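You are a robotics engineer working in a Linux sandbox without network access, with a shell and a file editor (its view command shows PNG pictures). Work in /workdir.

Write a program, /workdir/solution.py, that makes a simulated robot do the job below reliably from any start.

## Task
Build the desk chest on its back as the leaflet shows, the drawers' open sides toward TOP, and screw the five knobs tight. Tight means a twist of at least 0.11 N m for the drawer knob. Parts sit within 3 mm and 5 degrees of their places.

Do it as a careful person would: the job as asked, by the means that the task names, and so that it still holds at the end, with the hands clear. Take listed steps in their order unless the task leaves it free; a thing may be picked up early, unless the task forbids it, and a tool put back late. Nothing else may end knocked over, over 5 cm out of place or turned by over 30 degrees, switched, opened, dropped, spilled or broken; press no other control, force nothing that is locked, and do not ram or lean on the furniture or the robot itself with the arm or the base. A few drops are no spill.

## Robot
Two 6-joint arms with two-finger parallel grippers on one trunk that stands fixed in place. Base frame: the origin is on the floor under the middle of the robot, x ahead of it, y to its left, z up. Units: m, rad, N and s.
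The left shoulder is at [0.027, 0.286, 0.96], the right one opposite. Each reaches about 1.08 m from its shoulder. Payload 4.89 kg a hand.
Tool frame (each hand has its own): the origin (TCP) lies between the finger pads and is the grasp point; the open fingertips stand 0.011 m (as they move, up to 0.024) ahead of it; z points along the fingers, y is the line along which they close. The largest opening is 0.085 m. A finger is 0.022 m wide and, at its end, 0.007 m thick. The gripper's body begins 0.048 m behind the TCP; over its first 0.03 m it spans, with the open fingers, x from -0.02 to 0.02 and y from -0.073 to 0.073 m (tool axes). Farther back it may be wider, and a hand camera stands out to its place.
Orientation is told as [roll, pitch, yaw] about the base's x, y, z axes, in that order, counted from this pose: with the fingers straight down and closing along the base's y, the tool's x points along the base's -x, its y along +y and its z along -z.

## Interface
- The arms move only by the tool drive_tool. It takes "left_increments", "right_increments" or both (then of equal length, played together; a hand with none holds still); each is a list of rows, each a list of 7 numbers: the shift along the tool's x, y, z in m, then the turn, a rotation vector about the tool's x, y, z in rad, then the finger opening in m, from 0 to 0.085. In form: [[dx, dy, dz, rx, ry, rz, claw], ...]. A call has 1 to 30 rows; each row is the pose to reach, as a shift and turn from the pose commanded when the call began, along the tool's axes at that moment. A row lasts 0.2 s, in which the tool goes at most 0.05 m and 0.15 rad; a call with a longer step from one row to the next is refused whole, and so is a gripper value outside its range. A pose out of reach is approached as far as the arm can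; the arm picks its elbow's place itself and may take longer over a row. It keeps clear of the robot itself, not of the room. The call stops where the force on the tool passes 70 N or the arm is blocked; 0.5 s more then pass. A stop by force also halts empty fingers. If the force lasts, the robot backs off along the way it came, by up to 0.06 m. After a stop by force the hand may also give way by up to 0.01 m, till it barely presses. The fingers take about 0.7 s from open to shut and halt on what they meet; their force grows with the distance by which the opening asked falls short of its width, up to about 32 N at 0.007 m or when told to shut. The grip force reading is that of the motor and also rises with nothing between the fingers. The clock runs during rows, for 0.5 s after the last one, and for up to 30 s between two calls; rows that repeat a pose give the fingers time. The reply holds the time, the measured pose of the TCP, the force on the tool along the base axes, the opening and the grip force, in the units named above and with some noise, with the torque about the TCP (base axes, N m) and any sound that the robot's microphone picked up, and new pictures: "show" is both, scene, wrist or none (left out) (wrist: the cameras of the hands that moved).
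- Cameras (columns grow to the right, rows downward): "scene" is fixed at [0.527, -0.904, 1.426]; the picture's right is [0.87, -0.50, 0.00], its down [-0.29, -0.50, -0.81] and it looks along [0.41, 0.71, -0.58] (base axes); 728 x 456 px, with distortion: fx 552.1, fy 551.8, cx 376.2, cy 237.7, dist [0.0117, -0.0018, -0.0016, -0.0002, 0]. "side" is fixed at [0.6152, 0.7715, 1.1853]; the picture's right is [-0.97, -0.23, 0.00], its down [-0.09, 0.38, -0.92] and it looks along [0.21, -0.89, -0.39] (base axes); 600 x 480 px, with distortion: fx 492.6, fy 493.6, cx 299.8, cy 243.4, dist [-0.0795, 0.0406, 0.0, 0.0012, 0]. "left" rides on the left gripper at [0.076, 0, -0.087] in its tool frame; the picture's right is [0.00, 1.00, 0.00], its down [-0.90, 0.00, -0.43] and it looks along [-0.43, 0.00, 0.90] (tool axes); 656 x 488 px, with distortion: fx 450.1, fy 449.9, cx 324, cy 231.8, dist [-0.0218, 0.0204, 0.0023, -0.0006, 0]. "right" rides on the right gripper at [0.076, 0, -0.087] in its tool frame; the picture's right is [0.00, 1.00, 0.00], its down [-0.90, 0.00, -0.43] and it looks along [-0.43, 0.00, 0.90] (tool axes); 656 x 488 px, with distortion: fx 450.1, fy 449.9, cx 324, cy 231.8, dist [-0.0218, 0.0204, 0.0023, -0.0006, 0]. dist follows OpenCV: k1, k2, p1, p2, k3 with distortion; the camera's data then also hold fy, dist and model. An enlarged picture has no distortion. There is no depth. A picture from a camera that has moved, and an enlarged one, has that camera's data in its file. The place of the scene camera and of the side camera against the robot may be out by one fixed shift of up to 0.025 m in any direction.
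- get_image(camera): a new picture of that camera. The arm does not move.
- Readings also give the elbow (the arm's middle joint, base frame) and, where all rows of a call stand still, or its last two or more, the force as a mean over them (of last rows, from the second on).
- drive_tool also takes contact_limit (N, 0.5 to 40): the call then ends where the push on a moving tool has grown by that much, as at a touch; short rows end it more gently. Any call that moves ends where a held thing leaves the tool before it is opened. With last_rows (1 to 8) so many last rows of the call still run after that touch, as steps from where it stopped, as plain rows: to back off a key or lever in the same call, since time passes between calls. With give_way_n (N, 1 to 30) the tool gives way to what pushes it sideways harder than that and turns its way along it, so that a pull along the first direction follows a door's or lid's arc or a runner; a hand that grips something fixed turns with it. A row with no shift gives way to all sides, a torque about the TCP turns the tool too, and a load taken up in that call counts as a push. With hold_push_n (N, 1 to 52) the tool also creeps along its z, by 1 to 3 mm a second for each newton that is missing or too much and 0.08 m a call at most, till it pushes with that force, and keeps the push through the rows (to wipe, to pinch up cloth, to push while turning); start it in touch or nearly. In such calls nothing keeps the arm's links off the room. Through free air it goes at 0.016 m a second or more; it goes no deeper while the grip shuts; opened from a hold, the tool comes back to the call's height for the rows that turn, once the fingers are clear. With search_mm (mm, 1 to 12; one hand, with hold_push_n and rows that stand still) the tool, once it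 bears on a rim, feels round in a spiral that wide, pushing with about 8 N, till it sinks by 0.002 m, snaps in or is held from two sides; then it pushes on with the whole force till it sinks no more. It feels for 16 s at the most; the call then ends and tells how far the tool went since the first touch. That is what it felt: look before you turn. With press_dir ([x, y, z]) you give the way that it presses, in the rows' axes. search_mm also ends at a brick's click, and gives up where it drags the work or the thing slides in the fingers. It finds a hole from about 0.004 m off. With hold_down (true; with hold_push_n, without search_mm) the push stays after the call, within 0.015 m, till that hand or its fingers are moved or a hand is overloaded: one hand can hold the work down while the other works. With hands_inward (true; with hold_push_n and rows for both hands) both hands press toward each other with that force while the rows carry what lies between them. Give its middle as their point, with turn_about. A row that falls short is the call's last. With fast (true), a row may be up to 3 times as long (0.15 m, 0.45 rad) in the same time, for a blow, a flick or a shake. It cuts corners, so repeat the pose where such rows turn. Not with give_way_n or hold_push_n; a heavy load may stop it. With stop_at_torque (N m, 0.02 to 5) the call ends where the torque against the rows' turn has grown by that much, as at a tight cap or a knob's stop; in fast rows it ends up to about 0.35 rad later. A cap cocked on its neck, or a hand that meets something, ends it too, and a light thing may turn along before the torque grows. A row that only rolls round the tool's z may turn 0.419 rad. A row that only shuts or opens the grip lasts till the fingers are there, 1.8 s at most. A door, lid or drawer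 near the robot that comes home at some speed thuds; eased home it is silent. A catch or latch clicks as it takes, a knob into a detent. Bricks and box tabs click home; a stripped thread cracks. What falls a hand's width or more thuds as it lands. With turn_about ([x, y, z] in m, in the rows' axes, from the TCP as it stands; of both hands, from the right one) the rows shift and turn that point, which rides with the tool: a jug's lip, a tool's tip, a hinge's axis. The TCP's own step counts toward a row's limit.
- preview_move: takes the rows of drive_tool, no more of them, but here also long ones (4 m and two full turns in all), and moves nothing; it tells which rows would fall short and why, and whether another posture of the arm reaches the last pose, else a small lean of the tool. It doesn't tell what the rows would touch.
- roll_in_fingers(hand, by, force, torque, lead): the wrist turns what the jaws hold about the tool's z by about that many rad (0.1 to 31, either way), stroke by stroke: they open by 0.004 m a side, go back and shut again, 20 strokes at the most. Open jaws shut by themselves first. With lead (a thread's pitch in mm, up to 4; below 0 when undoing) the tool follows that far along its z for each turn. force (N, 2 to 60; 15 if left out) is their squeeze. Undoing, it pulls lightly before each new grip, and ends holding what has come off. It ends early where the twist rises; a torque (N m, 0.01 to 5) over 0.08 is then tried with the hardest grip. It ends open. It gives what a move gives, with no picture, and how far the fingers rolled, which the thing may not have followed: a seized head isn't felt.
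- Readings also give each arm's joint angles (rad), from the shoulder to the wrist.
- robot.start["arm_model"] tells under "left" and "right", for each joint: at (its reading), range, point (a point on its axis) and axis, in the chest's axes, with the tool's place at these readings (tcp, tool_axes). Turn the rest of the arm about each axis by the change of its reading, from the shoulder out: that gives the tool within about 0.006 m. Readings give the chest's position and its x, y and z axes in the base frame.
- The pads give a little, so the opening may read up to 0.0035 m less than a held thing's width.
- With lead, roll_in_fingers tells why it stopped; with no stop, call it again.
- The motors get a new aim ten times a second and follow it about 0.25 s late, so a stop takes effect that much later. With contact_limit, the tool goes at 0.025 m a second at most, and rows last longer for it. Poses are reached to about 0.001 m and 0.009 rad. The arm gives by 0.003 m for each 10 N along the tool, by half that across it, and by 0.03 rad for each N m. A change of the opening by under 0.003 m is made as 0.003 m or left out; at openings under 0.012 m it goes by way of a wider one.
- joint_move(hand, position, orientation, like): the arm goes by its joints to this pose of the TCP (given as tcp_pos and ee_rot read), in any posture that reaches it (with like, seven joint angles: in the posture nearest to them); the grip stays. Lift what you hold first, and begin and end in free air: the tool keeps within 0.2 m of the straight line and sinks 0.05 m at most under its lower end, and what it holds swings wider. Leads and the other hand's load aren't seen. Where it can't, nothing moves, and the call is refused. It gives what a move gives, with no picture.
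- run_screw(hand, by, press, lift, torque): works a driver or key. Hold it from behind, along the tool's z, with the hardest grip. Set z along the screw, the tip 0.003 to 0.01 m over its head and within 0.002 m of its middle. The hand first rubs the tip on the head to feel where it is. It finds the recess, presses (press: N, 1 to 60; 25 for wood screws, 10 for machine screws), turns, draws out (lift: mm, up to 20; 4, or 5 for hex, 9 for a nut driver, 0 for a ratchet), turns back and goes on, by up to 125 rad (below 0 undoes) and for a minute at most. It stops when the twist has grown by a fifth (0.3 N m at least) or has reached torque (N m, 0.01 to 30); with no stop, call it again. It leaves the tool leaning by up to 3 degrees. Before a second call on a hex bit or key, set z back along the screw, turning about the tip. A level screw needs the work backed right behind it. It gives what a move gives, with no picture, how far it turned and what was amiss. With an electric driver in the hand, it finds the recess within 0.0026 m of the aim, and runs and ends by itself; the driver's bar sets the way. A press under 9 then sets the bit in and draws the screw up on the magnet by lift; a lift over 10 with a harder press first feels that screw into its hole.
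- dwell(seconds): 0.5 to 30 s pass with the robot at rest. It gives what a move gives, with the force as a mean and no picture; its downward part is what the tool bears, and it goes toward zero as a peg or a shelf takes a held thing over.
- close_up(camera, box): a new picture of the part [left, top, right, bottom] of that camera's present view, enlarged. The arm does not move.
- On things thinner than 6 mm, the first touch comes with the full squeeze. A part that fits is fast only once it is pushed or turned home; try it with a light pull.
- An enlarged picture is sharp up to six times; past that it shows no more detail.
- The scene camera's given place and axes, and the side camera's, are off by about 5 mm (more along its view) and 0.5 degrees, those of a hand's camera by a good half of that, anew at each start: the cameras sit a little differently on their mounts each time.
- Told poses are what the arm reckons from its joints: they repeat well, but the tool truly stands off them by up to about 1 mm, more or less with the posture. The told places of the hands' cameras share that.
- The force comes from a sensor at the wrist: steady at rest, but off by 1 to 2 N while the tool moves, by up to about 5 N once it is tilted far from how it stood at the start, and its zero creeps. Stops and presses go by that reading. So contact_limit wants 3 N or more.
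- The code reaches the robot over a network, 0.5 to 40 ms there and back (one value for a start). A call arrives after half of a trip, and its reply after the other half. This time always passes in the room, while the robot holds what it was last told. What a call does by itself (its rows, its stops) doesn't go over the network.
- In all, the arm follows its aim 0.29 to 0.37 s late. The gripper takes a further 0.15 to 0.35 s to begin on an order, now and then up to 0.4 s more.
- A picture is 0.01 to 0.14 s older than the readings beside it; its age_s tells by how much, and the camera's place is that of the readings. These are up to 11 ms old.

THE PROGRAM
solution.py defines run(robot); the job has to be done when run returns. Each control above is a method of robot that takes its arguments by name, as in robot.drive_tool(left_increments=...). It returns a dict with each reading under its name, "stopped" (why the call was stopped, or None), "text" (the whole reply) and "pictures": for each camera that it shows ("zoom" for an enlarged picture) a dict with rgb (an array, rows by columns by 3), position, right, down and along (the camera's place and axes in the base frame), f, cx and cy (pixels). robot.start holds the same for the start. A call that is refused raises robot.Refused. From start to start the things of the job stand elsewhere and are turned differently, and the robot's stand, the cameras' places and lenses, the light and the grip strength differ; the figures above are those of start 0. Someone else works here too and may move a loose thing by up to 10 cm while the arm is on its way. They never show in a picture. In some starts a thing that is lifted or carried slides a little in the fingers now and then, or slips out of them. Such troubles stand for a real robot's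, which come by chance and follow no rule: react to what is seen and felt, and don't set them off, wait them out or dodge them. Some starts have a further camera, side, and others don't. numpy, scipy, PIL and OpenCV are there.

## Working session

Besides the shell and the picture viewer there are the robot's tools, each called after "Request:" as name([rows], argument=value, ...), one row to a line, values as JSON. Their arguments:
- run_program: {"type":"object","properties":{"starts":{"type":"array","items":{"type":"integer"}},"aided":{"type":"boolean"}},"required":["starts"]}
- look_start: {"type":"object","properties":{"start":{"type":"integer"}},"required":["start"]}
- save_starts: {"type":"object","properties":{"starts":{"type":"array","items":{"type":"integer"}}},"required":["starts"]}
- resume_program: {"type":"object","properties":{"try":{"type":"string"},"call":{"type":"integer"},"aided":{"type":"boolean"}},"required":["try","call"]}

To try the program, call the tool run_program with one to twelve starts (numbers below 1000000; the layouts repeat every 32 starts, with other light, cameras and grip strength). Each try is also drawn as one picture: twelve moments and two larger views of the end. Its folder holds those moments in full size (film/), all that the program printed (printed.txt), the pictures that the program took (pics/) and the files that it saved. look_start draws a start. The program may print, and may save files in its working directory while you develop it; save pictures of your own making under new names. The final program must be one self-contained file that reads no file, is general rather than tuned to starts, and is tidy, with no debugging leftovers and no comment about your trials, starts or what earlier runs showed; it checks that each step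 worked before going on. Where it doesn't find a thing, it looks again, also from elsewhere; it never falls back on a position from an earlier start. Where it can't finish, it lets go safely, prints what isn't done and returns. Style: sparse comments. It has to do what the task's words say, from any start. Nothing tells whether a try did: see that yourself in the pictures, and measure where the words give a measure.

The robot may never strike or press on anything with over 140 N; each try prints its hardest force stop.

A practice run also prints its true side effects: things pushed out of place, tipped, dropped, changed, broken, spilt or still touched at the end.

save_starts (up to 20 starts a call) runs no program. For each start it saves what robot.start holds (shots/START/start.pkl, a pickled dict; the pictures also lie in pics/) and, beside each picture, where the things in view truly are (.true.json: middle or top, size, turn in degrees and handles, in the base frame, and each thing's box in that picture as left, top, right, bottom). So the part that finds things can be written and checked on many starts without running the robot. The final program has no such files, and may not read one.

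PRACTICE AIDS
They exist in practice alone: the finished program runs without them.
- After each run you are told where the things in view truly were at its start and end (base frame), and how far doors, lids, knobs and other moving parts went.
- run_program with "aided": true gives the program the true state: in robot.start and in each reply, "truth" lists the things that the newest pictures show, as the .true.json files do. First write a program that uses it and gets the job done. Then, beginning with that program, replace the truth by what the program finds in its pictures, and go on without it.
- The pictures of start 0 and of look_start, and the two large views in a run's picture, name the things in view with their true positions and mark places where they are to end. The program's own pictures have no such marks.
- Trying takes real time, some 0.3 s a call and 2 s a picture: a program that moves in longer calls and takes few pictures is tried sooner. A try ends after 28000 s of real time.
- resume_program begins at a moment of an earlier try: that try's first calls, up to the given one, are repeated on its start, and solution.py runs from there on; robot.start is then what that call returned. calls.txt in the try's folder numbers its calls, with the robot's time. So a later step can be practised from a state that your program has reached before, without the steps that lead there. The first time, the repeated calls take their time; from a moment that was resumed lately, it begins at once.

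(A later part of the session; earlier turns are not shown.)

Request:
run_program(starts=[33,34,35,37,38,39,41,42,43,45,46,47], aided=true)

```text
start 33: the program ran to its end; ended at 708 s after 446 calls; force stops 0; side effects: wc knob2 on the floor; picture: runs/026_start33/film.png
truly, at the start (base frame, m): chest side middle [0.74, 0.32, 0.789], turned 90.0 degrees; chest side middle [0.739, 0.265, 0.789], turned -90.0 degrees; chest top middle [0.91, 0.22, 0.787], turned -90.0 degrees; chest shelf middle [0.96, 0.22, 0.787], turned -90.0 degrees; chest floor middle [0.86, 0.22, 0.787], turned -90.0 degrees; drawer divider middle [0.785, 0.21, 0.786], turned -90.0 degrees; drawer divider middle [0.785, 0.158, 0.786], turned -90.0 degrees; drawer divider middle [0.785, 0.106, 0.786], turned -90.0 degrees; chest foot middle [0.69, 0.195, 0.787], turned -90.0 degrees; chest foot middle [0.69, 0.125, 0.787], turned -90.0 degrees; small drawer middle [0.693, -0.071, 0.787], turned 165.0 degrees; small drawer middle [0.651, -0.452, 0.787], turned -63.0 degrees; small drawer middle [0.858, -0.516, 0.787], turned 99.0 degrees; wide drawer middle [0.92, -0.416, 0.787], turned 11.0 degrees; wide drawer middle [1.018, -0.566, 0.787], turned 165.0 degrees; drawer knob middle [0.71, -0.202, 0.751], turned -125.0 degrees
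truly, at the end (base frame, m): chest side middle [0.849, 0.024, 0.79], turned 90.0 degrees; chest side middle [0.849, -0.224, 0.79], turned -90.0 degrees; chest top middle [0.781, -0.1, 0.792], turned -90.0 degrees; chest shelf middle [0.844, -0.1, 0.792], turned -90.0 degrees; chest floor middle [0.908, -0.1, 0.792], turned -90.0 degrees; drawer divider middle [0.875, -0.099, 0.792], turned -90.0 degrees; drawer divider middle [0.812, -0.059, 0.792], turned -90.0 degrees; drawer divider middle [0.813, -0.14, 0.792], turned -90.0 degrees; chest foot middle [0.757, 0.15, 0.801], turned -90.0 degrees; chest foot middle [0.71, 0.028, 0.75], turned -6.0 degrees; small drawer middle [0.687, -0.064, 0.787], turned 167.0 degrees; small drawer middle [1.009, -0.248, 0.775], turned 7.0 degrees; small drawer middle [0.858, -0.516, 0.787], turned 99.0 degrees; wide drawer middle [0.813, -0.301, 0.788], turned 6.0 degrees; wide drawer middle [0.935, -0.301, 0.765], turned 168.0 degrees; drawer knob middle [0.71, -0.202, 0.751], turned -125.0 degrees

start 34: the program ran to its end; ended at 438 s after 295 calls; force stops 0; side effects: none; picture: runs/026_start34/film.png
truly, at the start (base frame, m): chest side middle [0.74, 0.37, 0.789], turned 90.0 degrees; chest side middle [0.739, 0.315, 0.789], turned -90.0 degrees; chest top middle [0.91, 0.27, 0.787], turned -90.0 degrees; chest shelf middle [0.96, 0.27, 0.787], turned -90.0 degrees; chest floor middle [0.86, 0.27, 0.787], turned -90.0 degrees; drawer divider middle [0.785, 0.26, 0.786], turned -90.0 degrees; drawer divider middle [0.785, 0.208, 0.786], turned -90.0 degrees; drawer divider middle [0.785, 0.156, 0.786], turned -90.0 degrees; chest foot middle [0.69, 0.245, 0.787], turned -90.0 degrees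; chest foot middle [0.69, 0.175, 0.787], turned -90.0 degrees; small drawer middle [1.027, -0.236, 0.787], turned -10.0 degrees; small drawer middle [1.047, -0.357, 0.787], turned 55.0 degrees; small drawer middle [0.718, -0.328, 0.787], turned -80.0 degrees; wide drawer middle [0.996, -0.524, 0.787], turned 45.0 degrees; wide drawer middle [0.877, -0.308, 0.787], turned -97.0 degrees; drawer knob middle [0.64, -0.094, 0.751], turned -127.0 degrees
truly, at the end (base frame, m): chest side middle [0.849, 0.101, 0.778], turned 90.0 degrees; chest side middle [0.85, -0.13, 0.757], turned -57.0 degrees; chest top middle [0.879, 0.259, 0.776], turned -90.0 degrees; chest shelf middle [0.835, 0.037, 0.789], turned -87.0 degrees; chest floor middle [0.83, 0.262, 0.782], turned -90.0 degrees; drawer divider middle [0.758, 0.262, 0.789], turned -90.0 degrees; drawer divider middle [0.758, 0.209, 0.79], turned -87.0 degrees; drawer divider middle [0.758, 0.157, 0.789], turned -89.0 degrees; chest foot middle [0.69, 0.245, 0.787], turned -90.0 degrees; chest foot middle [0.69, 0.175, 0.787], turned -90.0 degrees; small drawer middle [1.037, -0.233, 0.787], turned -19.0 degrees; small drawer middle [0.97, -0.159, 0.781], turned -180.0 degrees; small drawer middle [0.666, -0.365, 0.787], turned -77.0 degrees; wide drawer middle [1.015, -0.464, 0.787], turned 50.0 degrees; wide drawer middle [0.793, -0.262, 0.77], turned -113.0 degrees; drawer knob middle [0.672, -0.201, 0.751], turned 92.0 degrees

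start 35: the program ran to its end; ended at 556 s after 341 calls; force stops 0; side effects: none; picture: runs/026_start35/film.png
truly, at the start (base frame, m): chest side middle [0.74, 0.37, 0.789], turned 90.0 degrees; chest side middle [0.739, 0.315, 0.789], turned -90.0 degrees; chest top middle [0.91, 0.27, 0.787], turned -90.0 degrees; chest shelf middle [0.96, 0.27, 0.787], turned -90.0 degrees; chest floor middle [0.86, 0.27, 0.787], turned -90.0 degrees; drawer divider middle [0.785, 0.26, 0.786], turned -90.0 degrees; drawer divider middle [0.785, 0.208, 0.786], turned -90.0 degrees; drawer divider middle [0.785, 0.156, 0.786], turned -90.0 degrees; chest foot middle [0.69, 0.245, 0.787], turned -90.0 degrees; chest foot middle [0.69, 0.175, 0.787], turned -90.0 degrees; small drawer middle [1.055, -0.276, 0.787], turned -30.0 degrees; small drawer middle [0.683, -0.185, 0.787], turned -32.0 degrees; small drawer middle [0.746, -0.351, 0.787], turned 91.0 degrees; wide drawer middle [0.891, -0.299, 0.787], turned -16.0 degrees; wide drawer middle [0.778, -0.437, 0.787], turned -172.0 degrees; drawer knob middle [0.768, -0.238, 0.751], turned -70.0 degrees
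truly, at the end (base frame, m): chest side middle [0.849, 0.074, 0.79], turned 90.0 degrees; chest side middle [0.849, -0.173, 0.79], turned -90.0 degrees; chest top middle [0.781, -0.05, 0.792], turned -90.0 degrees; chest shelf middle [0.844, -0.05, 0.792], turned -90.0 degrees; chest floor middle [0.908, -0.05, 0.792], turned -90.0 degrees; drawer divider middle [0.876, -0.05, 0.792], turned -90.0 degrees; drawer divider middle [0.813, -0.009, 0.792], turned -90.0 degrees; drawer divider middle [0.813, -0.09, 0.792], turned -90.0 degrees; chest foot middle [0.936, 0.074, 0.792], turned -90.0 degrees; chest foot middle [0.937, -0.173, 0.792], turned -90.0 degrees; small drawer middle [1.005, -0.225, 0.765], turned -104.0 degrees; small drawer middle [0.683, -0.185, 0.787], turned -32.0 degrees; small drawer middle [0.746, -0.351, 0.787], turned 91.0 degrees; wide drawer middle [0.837, -0.336, 0.765], turned -47.0 degrees; wide drawer middle [0.806, -0.232, 0.796], turned -180.0 degrees; drawer knob middle [0.768, -0.238, 0.751], turned -70.0 degrees

start 37: the program ran to its end; ended at 454 s after 301 calls; force stops 0; side effects: none; picture: runs/026_start37/film.png
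truly, at the start (base frame, m): chest side middle [0.79, 0.37, 0.789], turned 90.0 degrees; chest side middle [0.789, 0.315, 0.789], turned -90.0 degrees; chest top middle [0.96, 0.27, 0.787], turned -90.0 degrees; chest shelf middle [1.01, 0.27, 0.787], turned -90.0 degrees; chest floor middle [0.91, 0.27, 0.787], turned -90.0 degrees; drawer divider middle [0.835, 0.26, 0.786], turned -90.0 degrees; drawer divider middle [0.835, 0.208, 0.786], turned -90.0 degrees; drawer divider middle [0.835, 0.156, 0.786], turned -90.0 degrees; chest foot middle [0.74, 0.245, 0.787], turned -90.0 degrees; chest foot middle [0.74, 0.175, 0.787], turned -90.0 degrees; small drawer middle [0.787, -0.391, 0.787], turned -109.0 degrees; small drawer middle [0.886, -0.292, 0.787], turned 127.0 degrees; small drawer middle [0.721, -0.239, 0.787], turned 94.0 degrees; wide drawer middle [1.062, -0.293, 0.787], turned -96.0 degrees; wide drawer middle [1.127, -0.492, 0.787], turned -180.0 degrees; drawer knob middle [0.714, -0.547, 0.751], turned 76.0 degrees
truly, at the end (base frame, m): chest side middle [0.899, 0.074, 0.79], turned 90.0 degrees; chest side middle [0.899, -0.174, 0.79], turned -90.0 degrees; chest top middle [0.96, 0.27, 0.787], turned -90.0 degrees; chest shelf middle [1.01, 0.27, 0.787], turned -90.0 degrees; chest floor middle [0.958, -0.05, 0.792], turned -90.0 degrees; drawer divider middle [0.921, -0.01, 0.792], turned -91.0 degrees; drawer divider middle [0.853, 0.061, 0.792], turned -90.0 degrees; drawer divider middle [0.778, 0.114, 0.768], turned -98.0 degrees; chest foot middle [0.74, 0.245, 0.787], turned -90.0 degrees; chest foot middle [0.74, 0.175, 0.787], turned -90.0 degrees; small drawer middle [0.847, -0.249, 0.782], turned 132.0 degrees; small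 drawer middle [0.91, -0.301, 0.787], turned 130.0 degrees; small drawer middle [0.846, -0.081, 0.785], turned -137.0 degrees; wide drawer middle [1.062, -0.293, 0.787], turned -96.0 degrees; wide drawer middle [1.127, -0.492, 0.787], turned -180.0 degrees; drawer knob middle [0.787, -0.135, 0.751], turned 166.0 degrees

start 38: the program ran to its end; ended at 558 s after 364 calls; force stops 0; side effects: none; picture: runs/026_start38/film.png
truly, at the start (base frame, m): chest side middle [0.74, 0.42, 0.789], turned 90.0 degrees; chest side middle [0.739, 0.365, 0.789], turned -90.0 degrees; chest top middle [0.91, 0.32, 0.787], turned -90.0 degrees; chest shelf middle [0.96, 0.32, 0.787], turned -90.0 degrees; chest floor middle [0.86, 0.32, 0.787], turned -90.0 degrees; drawer divider middle [0.785, 0.31, 0.786], turned -90.0 degrees; drawer divider middle [0.785, 0.258, 0.786], turned -90.0 degrees; drawer divider middle [0.785, 0.206, 0.786], turned -90.0 degrees; chest foot middle [0.69, 0.295, 0.787], turned -90.0 degrees; chest foot middle [0.69, 0.225, 0.787], turned -90.0 degrees; small drawer middle [0.678, -0.018, 0.787], turned -74.0 degrees; small drawer middle [0.926, -0.513, 0.787], turned -70.0 degrees; small drawer middle [0.785, -0.491, 0.787], turned -45.0 degrees; wide drawer middle [0.731, -0.238, 0.787], turned -24.0 degrees; wide drawer middle [0.926, -0.304, 0.787], turned 125.0 degrees; drawer knob middle [0.827, -0.231, 0.751], turned -13.0 degrees
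truly, at the end (base frame, m): chest side middle [0.849, 0.123, 0.79], turned 90.0 degrees; chest side middle [0.849, -0.124, 0.79], turned -90.0 degrees; chest top middle [0.781, 0.0, 0.792], turned -90.0 degrees; chest shelf middle [0.845, 0.0, 0.792], turned -90.0 degrees; chest floor middle [0.907, 0.0, 0.792], turned -90.0 degrees; drawer divider middle [0.825, 0.176, 0.782], turned -90.0 degrees; drawer divider middle [0.813, 0.04, 0.792], turned -90.0 degrees; drawer divider middle [0.813, -0.041, 0.792], turned -90.0 degrees; chest foot middle [0.781, 0.232, 0.801], turned -90.0 degrees; chest foot middle [0.8, 0.073, 0.794], turned -97.0 degrees; small drawer middle [0.652, -0.003, 0.787], turned -75.0 degrees; small drawer middle [0.873, -0.184, 0.771], turned 82.0 degrees; small drawer middle [0.739, -0.164, 0.775], turned 166.0 degrees; wide drawer middle [0.839, -0.113, 0.882], turned -24.0 degrees; wide drawer middle [0.926, -0.304, 0.787], turned 125.0 degrees; drawer knob middle [0.827, -0.231, 0.751], turned -13.0 degrees

start 39: the program ran to its end; ended at 536 s after 343 calls; force stops 0; side effects: none; picture: runs/026_start39/film.png
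truly, at the start (base frame, m): chest side middle [0.74, 0.37, 0.789], turned 90.0 degrees; chest side middle [0.739, 0.315, 0.789], turned -90.0 degrees; chest top middle [0.91, 0.27, 0.787], turned -90.0 degrees; chest shelf middle [0.96, 0.27, 0.787], turned -90.0 degrees; chest floor middle [0.86, 0.27, 0.787], turned -90.0 degrees; drawer divider middle [0.785, 0.26, 0.786], turned -90.0 degrees; drawer divider middle [0.785, 0.208, 0.786], turned -90.0 degrees; drawer divider middle [0.785, 0.156, 0.786], turned -90.0 degrees; chest foot middle [0.69, 0.245, 0.787], turned -90.0 degrees; chest foot middle [0.69, 0.175, 0.787], turned -90.0 degrees; small drawer middle [1.019, -0.145, 0.787], turned -86.0 degrees; small drawer middle [0.742, -0.41, 0.787], turned -163.0 degrees; small drawer middle [0.83, -0.512, 0.787], turned -73.0 degrees; wide drawer middle [0.912, -0.29, 0.787], turned 156.0 degrees; wide drawer middle [1.039, -0.443, 0.787], turned 18.0 degrees; drawer knob middle [0.684, -0.001, 0.751], turned -88.0 degrees
truly, at the end (base frame, m): chest side middle [0.849, 0.073, 0.79], turned 90.0 degrees; chest side middle [0.85, -0.174, 0.79], turned -90.0 degrees; chest top middle [0.782, -0.051, 0.792], turned -90.0 degrees; chest shelf middle [0.845, -0.051, 0.792], turned -90.0 degrees; chest floor middle [0.908, -0.05, 0.792], turned -90.0 degrees; drawer divider middle [0.833, 0.152, 0.763], turned -66.0 degrees; drawer divider middle [0.813, -0.01, 0.792], turned -90.0 degrees; drawer divider middle [0.813, -0.091, 0.792], turned -90.0 degrees; chest foot middle [0.806, 0.227, 0.768], turned -78.0 degrees; chest foot middle [0.878, -0.093, 0.792], turned -91.0 degrees; small drawer middle [0.65, -0.132, 0.765], turned -44.0 degrees;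 small drawer middle [0.742, -0.41, 0.787], turned -163.0 degrees; small drawer middle [0.818, -0.513, 0.787], turned -60.0 degrees; wide drawer middle [0.894, -0.443, 0.778], turned -130.0 degrees; wide drawer middle [0.982, -0.336, 0.765], turned 37.0 degrees; drawer knob middle [0.703, -0.018, 0.751], turned -95.0 degrees

start 41: the program ran to its end; ended at 426 s after 290 calls; force stops 0; side effects: none; picture: runs/026_start41/film.png
truly, at the start (base frame, m): chest side middle [0.74, 0.47, 0.789], turned 90.0 degrees; chest side middle [0.739, 0.415, 0.789], turned -90.0 degrees; chest top middle [0.91, 0.37, 0.787], turned -90.0 degrees; chest shelf middle [0.96, 0.37, 0.787], turned -90.0 degrees; chest floor middle [0.86, 0.37, 0.787], turned -90.0 degrees; drawer divider middle [0.785, 0.36, 0.786], turned -90.0 degrees; drawer divider middle [0.785, 0.308, 0.786], turned -90.0 degrees; drawer divider middle [0.785, 0.256, 0.786], turned -90.0 degrees; chest foot middle [0.69, 0.345, 0.787], turned -90.0 degrees; chest foot middle [0.69, 0.275, 0.787], turned -90.0 degrees; small drawer middle [0.696, -0.26, 0.787], turned 66.0 degrees; small drawer middle [0.801, -0.199, 0.787], turned 155.0 degrees; small drawer middle [0.809, -0.475, 0.787], turned -118.0 degrees; wide drawer middle [1.065, -0.126, 0.787], turned 96.0 degrees; wide drawer middle [0.993, -0.331, 0.787], turned 157.0 degrees; drawer knob middle [0.719, -0.356, 0.751], turned 122.0 degrees
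truly, at the end (base frame, m): chest side middle [0.824, 0.207, 0.762], turned 90.0 degrees; chest side middle [0.848, -0.117, 0.755], turned 90.0 degrees; chest top middle [0.862, 0.237, 0.778], turned -85.0 degrees; chest shelf middle [0.942, 0.122, 0.77], turned -85.0 degrees; chest floor middle [0.785, 0.111, 0.767], turned -71.0 degrees; drawer divider middle [0.785, 0.36, 0.787], turned -89.0 degrees; drawer divider middle [0.784, 0.312, 0.787], turned -90.0 degrees; drawer divider middle [0.784, 0.258, 0.787], turned -89.0 degrees; chest foot middle [0.69, 0.345, 0.787], turned -90.0 degrees; chest foot middle [0.69, 0.275, 0.787], turned -90.0 degrees; small drawer middle [0.71, -0.153, 0.775], turned 51.0 degrees; small drawer middle [0.68, -0.049, 0.765], turned -38.0 degrees; small drawer middle [0.809, -0.475, 0.787], turned -118.0 degrees; wide drawer middle [1.065, -0.126, 0.787], turned 96.0 degrees; wide drawer middle [0.898, -0.246, 0.776], turned 171.0 degrees; drawer knob middle [0.719, -0.356, 0.751], turned 122.0 degrees

start 42: the program ran to its end; ended at 343 s after 237 calls; force stops 0; side effects: none; picture: runs/026_start42/film.png
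truly, at the start (base frame, m): chest side middle [0.739, 0.37, 0.789], turned 90.0 degrees; chest side middle [0.739, 0.315, 0.789], turned -90.0 degrees; chest top middle [0.91, 0.27, 0.787], turned -90.0 degrees; chest shelf middle [0.96, 0.27, 0.787], turned -90.0 degrees; chest floor middle [0.86, 0.27, 0.787], turned -90.0 degrees; drawer divider middle [0.785, 0.26, 0.786], turned -90.0 degrees; drawer divider middle [0.785, 0.208, 0.786], turned -90.0 degrees; drawer divider middle [0.785, 0.156, 0.786], turned -90.0 degrees; chest foot middle [0.69, 0.245, 0.787], turned -90.0 degrees; chest foot middle [0.69, 0.175, 0.787], turned -90.0 degrees; small drawer middle [0.805, -0.406, 0.787], turned 118.0 degrees; small drawer middle [0.919, -0.316, 0.787], turned -31.0 degrees; small drawer middle [1.049, -0.332, 0.787], turned -158.0 degrees; wide drawer middle [1.025, -0.205, 0.787], turned 72.0 degrees; wide drawer middle [0.906, -0.493, 0.787], turned -75.0 degrees; drawer knob middle [0.677, -0.015, 0.751], turned 53.0 degrees
truly, at the end (base frame, m): chest side middle [0.752, 0.212, 0.827], turned 152.0 degrees; chest side middle [0.8, 0.005, 0.757], turned 12.0 degrees; chest top middle [0.915, 0.27, 0.787], turned -90.0 degrees; chest shelf middle [0.96, 0.27, 0.787], turned -90.0 degrees; chest floor middle [0.9, 0.1, 0.795], turned -75.0 degrees; drawer divider middle [0.786, 0.265, 0.787], turned -90.0 degrees; drawer divider middle [0.786, 0.203, 0.787], turned -90.0 degrees; drawer divider middle [0.785, 0.156, 0.786], turned -90.0 degrees; chest foot middle [0.688, 0.246, 0.787], turned -90.0 degrees; chest foot middle [0.69, 0.175, 0.787], turned -91.0 degrees; small drawer middle [0.808, -0.229, 0.773], turned 65.0 degrees; small drawer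 middle [0.966, -0.349, 0.775], turned 155.0 degrees; small drawer middle [1.05, -0.332, 0.787], turned -159.0 degrees; wide drawer middle [1.025, -0.205, 0.787], turned 72.0 degrees; wide drawer middle [0.878, -0.176, 0.797], turned -77.0 degrees; drawer knob middle [0.679, 0.069, 0.751], turned 48.0 degrees

start 43: the program ran to its end; ended at 719 s after 447 calls; force stops 0; side effects: wc side1 on the floor; picture: runs/026_start43/film.png
truly, at the start (base frame, m): chest side middle [0.74, 0.32, 0.789], turned 90.0 degrees; chest side middle [0.739, 0.265, 0.789], turned -90.0 degrees; chest top middle [0.91, 0.22, 0.787], turned -90.0 degrees; chest shelf middle [0.96, 0.22, 0.787], turned -90.0 degrees; chest floor middle [0.86, 0.22, 0.787], turned -90.0 degrees; drawer divider middle [0.785, 0.21, 0.786], turned -90.0 degrees; drawer divider middle [0.785, 0.158, 0.786], turned -90.0 degrees; drawer divider middle [0.785, 0.106, 0.786], turned -90.0 degrees; chest foot middle [0.69, 0.195, 0.787], turned -90.0 degrees; chest foot middle [0.69, 0.125, 0.787], turned -90.0 degrees; small drawer middle [0.866, -0.475, 0.787], turned -158.0 degrees; small drawer middle [1.037, -0.408, 0.787], turned 23.0 degrees; small drawer middle [0.671, -0.452, 0.787], turned -38.0 degrees; wide drawer middle [0.84, -0.36, 0.787], turned -83.0 degrees; wide drawer middle [0.869, -0.645, 0.787], turned 100.0 degrees; drawer knob middle [0.708, -0.31, 0.751], turned 82.0 degrees
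truly, at the end (base frame, m): chest side middle [0.849, 0.023, 0.79], turned 90.0 degrees; chest side middle [-0.432, -0.382, 0.045], turned -89.0 degrees; chest top middle [0.781, -0.1, 0.792], turned -90.0 degrees; chest shelf middle [0.845, -0.101, 0.792], turned -90.0 degrees; chest floor middle [0.908, -0.101, 0.792], turned -90.0 degrees; drawer divider middle [0.876, -0.1, 0.792], turned -90.0 degrees; drawer divider middle [0.813, -0.06, 0.792], turned -90.0 degrees; drawer divider middle [0.813, -0.141, 0.792], turned -90.0 degrees; chest foot middle [0.797, 0.121, 0.801], turned -90.0 degrees; chest foot middle [0.73, 0.068, 0.782], turned -90.0 degrees; small drawer middle [0.807, -0.13, 0.882], turned -170.0 degrees; small drawer middle [1.037, -0.408, 0.787], turned 23.0 degrees; small drawer middle [0.712, -0.358, 0.81], turned -29.0 degrees; wide drawer middle [0.842, -0.365, 0.787], turned -84.0 degrees; wide drawer middle [0.703, -0.367, 0.765], turned -59.0 degrees; drawer knob middle [0.747, -0.141, 0.76], turned 100.0 degrees

start 45: the program ran to its end; ended at 594 s after 413 calls; force stops 0; side effects: none; picture: runs/026_start45/film.png
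truly, at the start (base frame, m): chest side middle [0.739, 0.37, 0.789], turned 90.0 degrees; chest side middle [0.739, 0.315, 0.789], turned -90.0 degrees; chest top middle [0.91, 0.27, 0.787], turned -90.0 degrees; chest shelf middle [0.96, 0.27, 0.787], turned -90.0 degrees; chest floor middle [0.86, 0.27, 0.787], turned -90.0 degrees; drawer divider middle [0.785, 0.26, 0.786], turned -90.0 degrees; drawer divider middle [0.785, 0.208, 0.786], turned -90.0 degrees; drawer divider middle [0.785, 0.156, 0.786], turned -90.0 degrees; chest foot middle [0.69, 0.245, 0.787], turned -90.0 degrees; chest foot middle [0.69, 0.175, 0.787], turned -90.0 degrees; small drawer middle [0.841, -0.379, 0.787], turned -90.0 degrees; small drawer middle [0.786, -0.588, 0.787], turned -91.0 degrees; small drawer middle [0.678, -0.441, 0.787], turned -134.0 degrees; wide drawer middle [0.995, -0.257, 0.787], turned -29.0 degrees; wide drawer middle [1.008, -0.458, 0.787], turned -93.0 degrees; drawer knob middle [0.653, -0.021, 0.751], turned 92.0 degrees
truly, at the end (base frame, m): chest side middle [0.867, 0.094, 0.796], turned 79.0 degrees; chest side middle [0.85, -0.168, 0.79], turned -90.0 degrees; chest top middle [0.819, -0.038, 0.796], turned -77.0 degrees; chest shelf middle [0.87, -0.036, 0.795], turned -77.0 degrees; chest floor middle [0.917, -0.04, 0.807], turned -94.0 degrees; drawer divider middle [0.898, -0.053, 0.778], turned -1.0 degrees; drawer divider middle [0.875, 0.034, 0.778], turned -167.0 degrees; drawer divider middle [0.685, 0.092, 0.745], turned -24.0 degrees; chest foot middle [0.756, 0.2, 0.801], turned -91.0 degrees; chest foot middle [0.899, 0.032, 0.781], turned 6.0 degrees; small drawer middle [0.843, -0.381, 0.765], turned 173.0 degrees;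 small drawer middle [0.786, -0.588, 0.787], turned -91.0 degrees; small drawer middle [0.662, -0.332, 0.765], turned -129.0 degrees; wide drawer middle [0.787, 0.033, 0.802], turned -54.0 degrees; wide drawer middle [1.008, -0.458, 0.787], turned -93.0 degrees; drawer knob middle [0.706, -0.045, 0.751], turned 72.0 degrees

start 46: the program ran to its end; ended at 531 s after 343 calls; force stops 0; side effects: none; picture: runs/026_start46/film.png
truly, at the start (base frame, m): chest side middle [0.739, 0.32, 0.789], turned 90.0 degrees; chest side middle [0.739, 0.265, 0.789], turned -90.0 degrees; chest top middle [0.91, 0.22, 0.787], turned -90.0 degrees; chest shelf middle [0.96, 0.22, 0.787], turned -90.0 degrees; chest floor middle [0.86, 0.22, 0.787], turned -90.0 degrees; drawer divider middle [0.785, 0.21, 0.786], turned -90.0 degrees; drawer divider middle [0.785, 0.158, 0.786], turned -90.0 degrees; drawer divider middle [0.785, 0.106, 0.786], turned -90.0 degrees; chest foot middle [0.69, 0.195, 0.787], turned -90.0 degrees; chest foot middle [0.69, 0.125, 0.787], turned -90.0 degrees; small drawer middle [1.012, -0.107, 0.787], turned 29.0 degrees; small drawer middle [0.724, -0.577, 0.787], turned -86.0 degrees; small drawer middle [0.932, -0.651, 0.787], turned -126.0 degrees; wide drawer middle [0.953, -0.366, 0.787], turned -64.0 degrees; wide drawer middle [0.999, -0.504, 0.787], turned -111.0 degrees; drawer knob middle [0.687, -0.177, 0.751], turned -21.0 degrees
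truly, at the end (base frame, m): chest side middle [0.849, 0.025, 0.79], turned 90.0 degrees; chest side middle [0.849, -0.222, 0.79], turned -90.0 degrees; chest top middle [0.781, -0.098, 0.792], turned -90.0 degrees; chest shelf middle [0.845, -0.098, 0.792], turned -90.0 degrees; chest floor middle [0.907, -0.098, 0.792], turned -90.0 degrees; drawer divider middle [0.813, -0.026, 0.77], turned 0.0 degrees; drawer divider middle [0.787, 0.149, 0.8], turned -90.0 degrees; drawer divider middle [0.722, 0.047, 0.768], turned -91.0 degrees; chest foot middle [0.69, 0.195, 0.787], turned -90.0 degrees; chest foot middle [0.69, 0.125, 0.787], turned -90.0 degrees; small drawer middle [1.012, -0.107, 0.787], turned 29.0 degrees; small drawer middle [0.87, -0.318, 0.765], turned 160.0 degrees; small drawer middle [0.817, -0.427, 0.765], turned -132.0 degrees; wide drawer middle [0.988, -0.38, 0.787], turned -78.0 degrees; wide drawer middle [0.732, -0.278, 0.765], turned -32.0 degrees; drawer knob middle [0.819, -0.184, 0.761], turned -159.0 degrees

start 47: the program ran to its end; ended at 530 s after 326 calls; force stops 0; side effects: none; picture: runs/026_start47/film.png
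truly, at the start (base frame, m): chest side middle [0.739, 0.42, 0.789], turned 90.0 degrees; chest side middle [0.739, 0.365, 0.789], turned -90.0 degrees; chest top middle [0.91, 0.32, 0.787], turned -90.0 degrees; chest shelf middle [0.96, 0.32, 0.787], turned -90.0 degrees; chest floor middle [0.86, 0.32, 0.787], turned -90.0 degrees; drawer divider middle [0.785, 0.31, 0.786], turned -90.0 degrees; drawer divider middle [0.785, 0.258, 0.786], turned -90.0 degrees; drawer divider middle [0.785, 0.206, 0.786], turned -90.0 degrees; chest foot middle [0.69, 0.295, 0.787], turned -90.0 degrees; chest foot middle [0.69, 0.225, 0.787], turned -90.0 degrees; small drawer middle [0.666, -0.108, 0.787], turned 139.0 degrees; small drawer middle [0.982, -0.458, 0.787], turned 119.0 degrees; small drawer middle [0.805, -0.4, 0.787], turned 51.0 degrees; wide drawer middle [0.877, -0.256, 0.787], turned -109.0 degrees; wide drawer middle [1.071, -0.323, 0.787], turned 117.0 degrees; drawer knob middle [0.907, -0.42, 0.751], turned -76.0 degrees
truly, at the end (base frame, m): chest side middle [0.849, 0.123, 0.79], turned 90.0 degrees; chest side middle [0.849, -0.124, 0.79], turned -90.0 degrees; chest top middle [0.781, 0.0, 0.792], turned -90.0 degrees; chest shelf middle [0.844, 0.0, 0.792], turned -90.0 degrees; chest floor middle [0.907, 0.0, 0.792], turned -90.0 degrees; drawer divider middle [0.875, 0.0, 0.792], turned -90.0 degrees; drawer divider middle [0.812, 0.041, 0.792], turned -90.0 degrees; drawer divider middle [0.812, -0.04, 0.792], turned -90.0 degrees; chest foot middle [0.936, 0.124, 0.792], turned -90.0 degrees; chest foot middle [0.935, -0.124, 0.792], turned -90.0 degrees; small drawer middle [0.698, -0.038, 0.771], turned 136.0 degrees; small drawer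 middle [0.957, -0.433, 0.776], turned -163.0 degrees; small drawer middle [0.817, -0.012, 0.86], turned -53.0 degrees; wide drawer middle [0.877, -0.256, 0.787], turned -109.0 degrees; wide drawer middle [1.071, -0.323, 0.787], turned 117.0 degrees; drawer knob middle [0.907, -0.42, 0.751], turned -76.0 degrees
```

```bash
cd /workdir; for s in 33 34 35 37 38 39 41 42 43 45 46 47; do echo "== $s: $(grep -E '^(K|T|FAIL|stop|DROP) ' runs/026_start$s/log.txt | sed -E 's/DROP ([a-z ]+) \[.*height (0\.[0-9]{2}).*/D:\1@\2/; s/; the commanded.*//; s/the (left|right) arm stopped: stopped in row [0-9]+ \((left|right) hand\): //' | tr '\n' '|')"; done
```

```text
== 33: K 8|D:right foot@0.12|T |D:left foot@0.05|T |D:knob@0.12|D:knob@0.04|D:knob@0.11|D:drawer@0.04|D:drawer@0.12|D:drawer@0.12|
== 34: K 2|D:floor@0.11|T |D:top@0.11|T |D:shelf@0.12|T |D:knob@0.04|D:knob@0.04|D:knob@0.04|T the drawer is no longer where it was|D:drawer@0.04|D:drawer@0.11|T the drawer is no longer where it was|D:drawer@0.04|
== 35: K 10|D:knob@0.11|D:knob@0.12|D:knob@0.04|D:drawer@0.04|D:drawer@0.12|D:drawer@0.12|
== 37: K 5|T the fingers met something on their way down|T the shelf is out of reach|D:right divider@0.12|T |D:left divider@0.12|T |D:lower divider@0.12|T |D:knob@0.12|D:knob@0.11|D:knob@0.04|D:drawer@0.12|T the drawer is no longer where it was|D:drawer@0.12|
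== 38: K 7|D:lower divider@0.05|T |D:right foot@0.12|T |D:left foot@0.05|T |D:knob@0.12|D:knob@0.12|D:knob@0.12|D:drawer@0.11|T the drawer is no longer where it was|D:drawer@0.11|D:drawer@0.12|
== 39: K 7|D:lower divider@0.12|T |D:right foot@0.04|T |T the held thing left the tool|D:knob@0.12|D:knob@0.04|D:knob@0.12|D:drawer@0.12|D:drawer@0.12|D:drawer@0.04|
== 41: K 2|D:floor@0.12|T |D:top@0.12|T |D:shelf@0.12|T |D:knob@0.04|D:knob@0.04|D:knob@0.04|D:drawer@0.12|D:drawer@0.12|D:drawer@0.05|
== 42: K 0|D:right side@0.03|T |D:left side@0.11|T |D:floor@0.11|T |T the knob is no longer where it was|D:knob@0.04|D:knob@0.04|D:drawer@0.04|D:drawer@0.04|D:drawer@0.04|
== 43: K 8|T the right side does not go in|D:right foot@0.05|T |D:left foot@0.05|T |D:knob@0.04|D:knob@0.12|D:knob@0.12|D:drawer@0.12|D:drawer@0.12|D:drawer@0.04|
== 45: K 8|D:right foot@0.12|T |D:left foot@0.05|T |D:knob@0.05|D:knob@0.12|D:knob@0.04|D:drawer@0.04|D:drawer@0.12|D:drawer@0.12|
== 46: K 5|D:right divider@0.12|T |D:left divider@0.05|T |D:lower divider@0.12|T |D:knob@0.12|D:knob@0.12|D:knob@0.04|D:drawer@0.12|D:drawer@0.04|T the drawer is no longer where it was|D:drawer@0.04|
== 47: K 10|D:knob@0.12|D:knob@0.12|D:knob@0.12|D:drawer@0.12|D:drawer@0.11|T the held thing left the tool|
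```

View /workdir/runs/026_start43/film.png

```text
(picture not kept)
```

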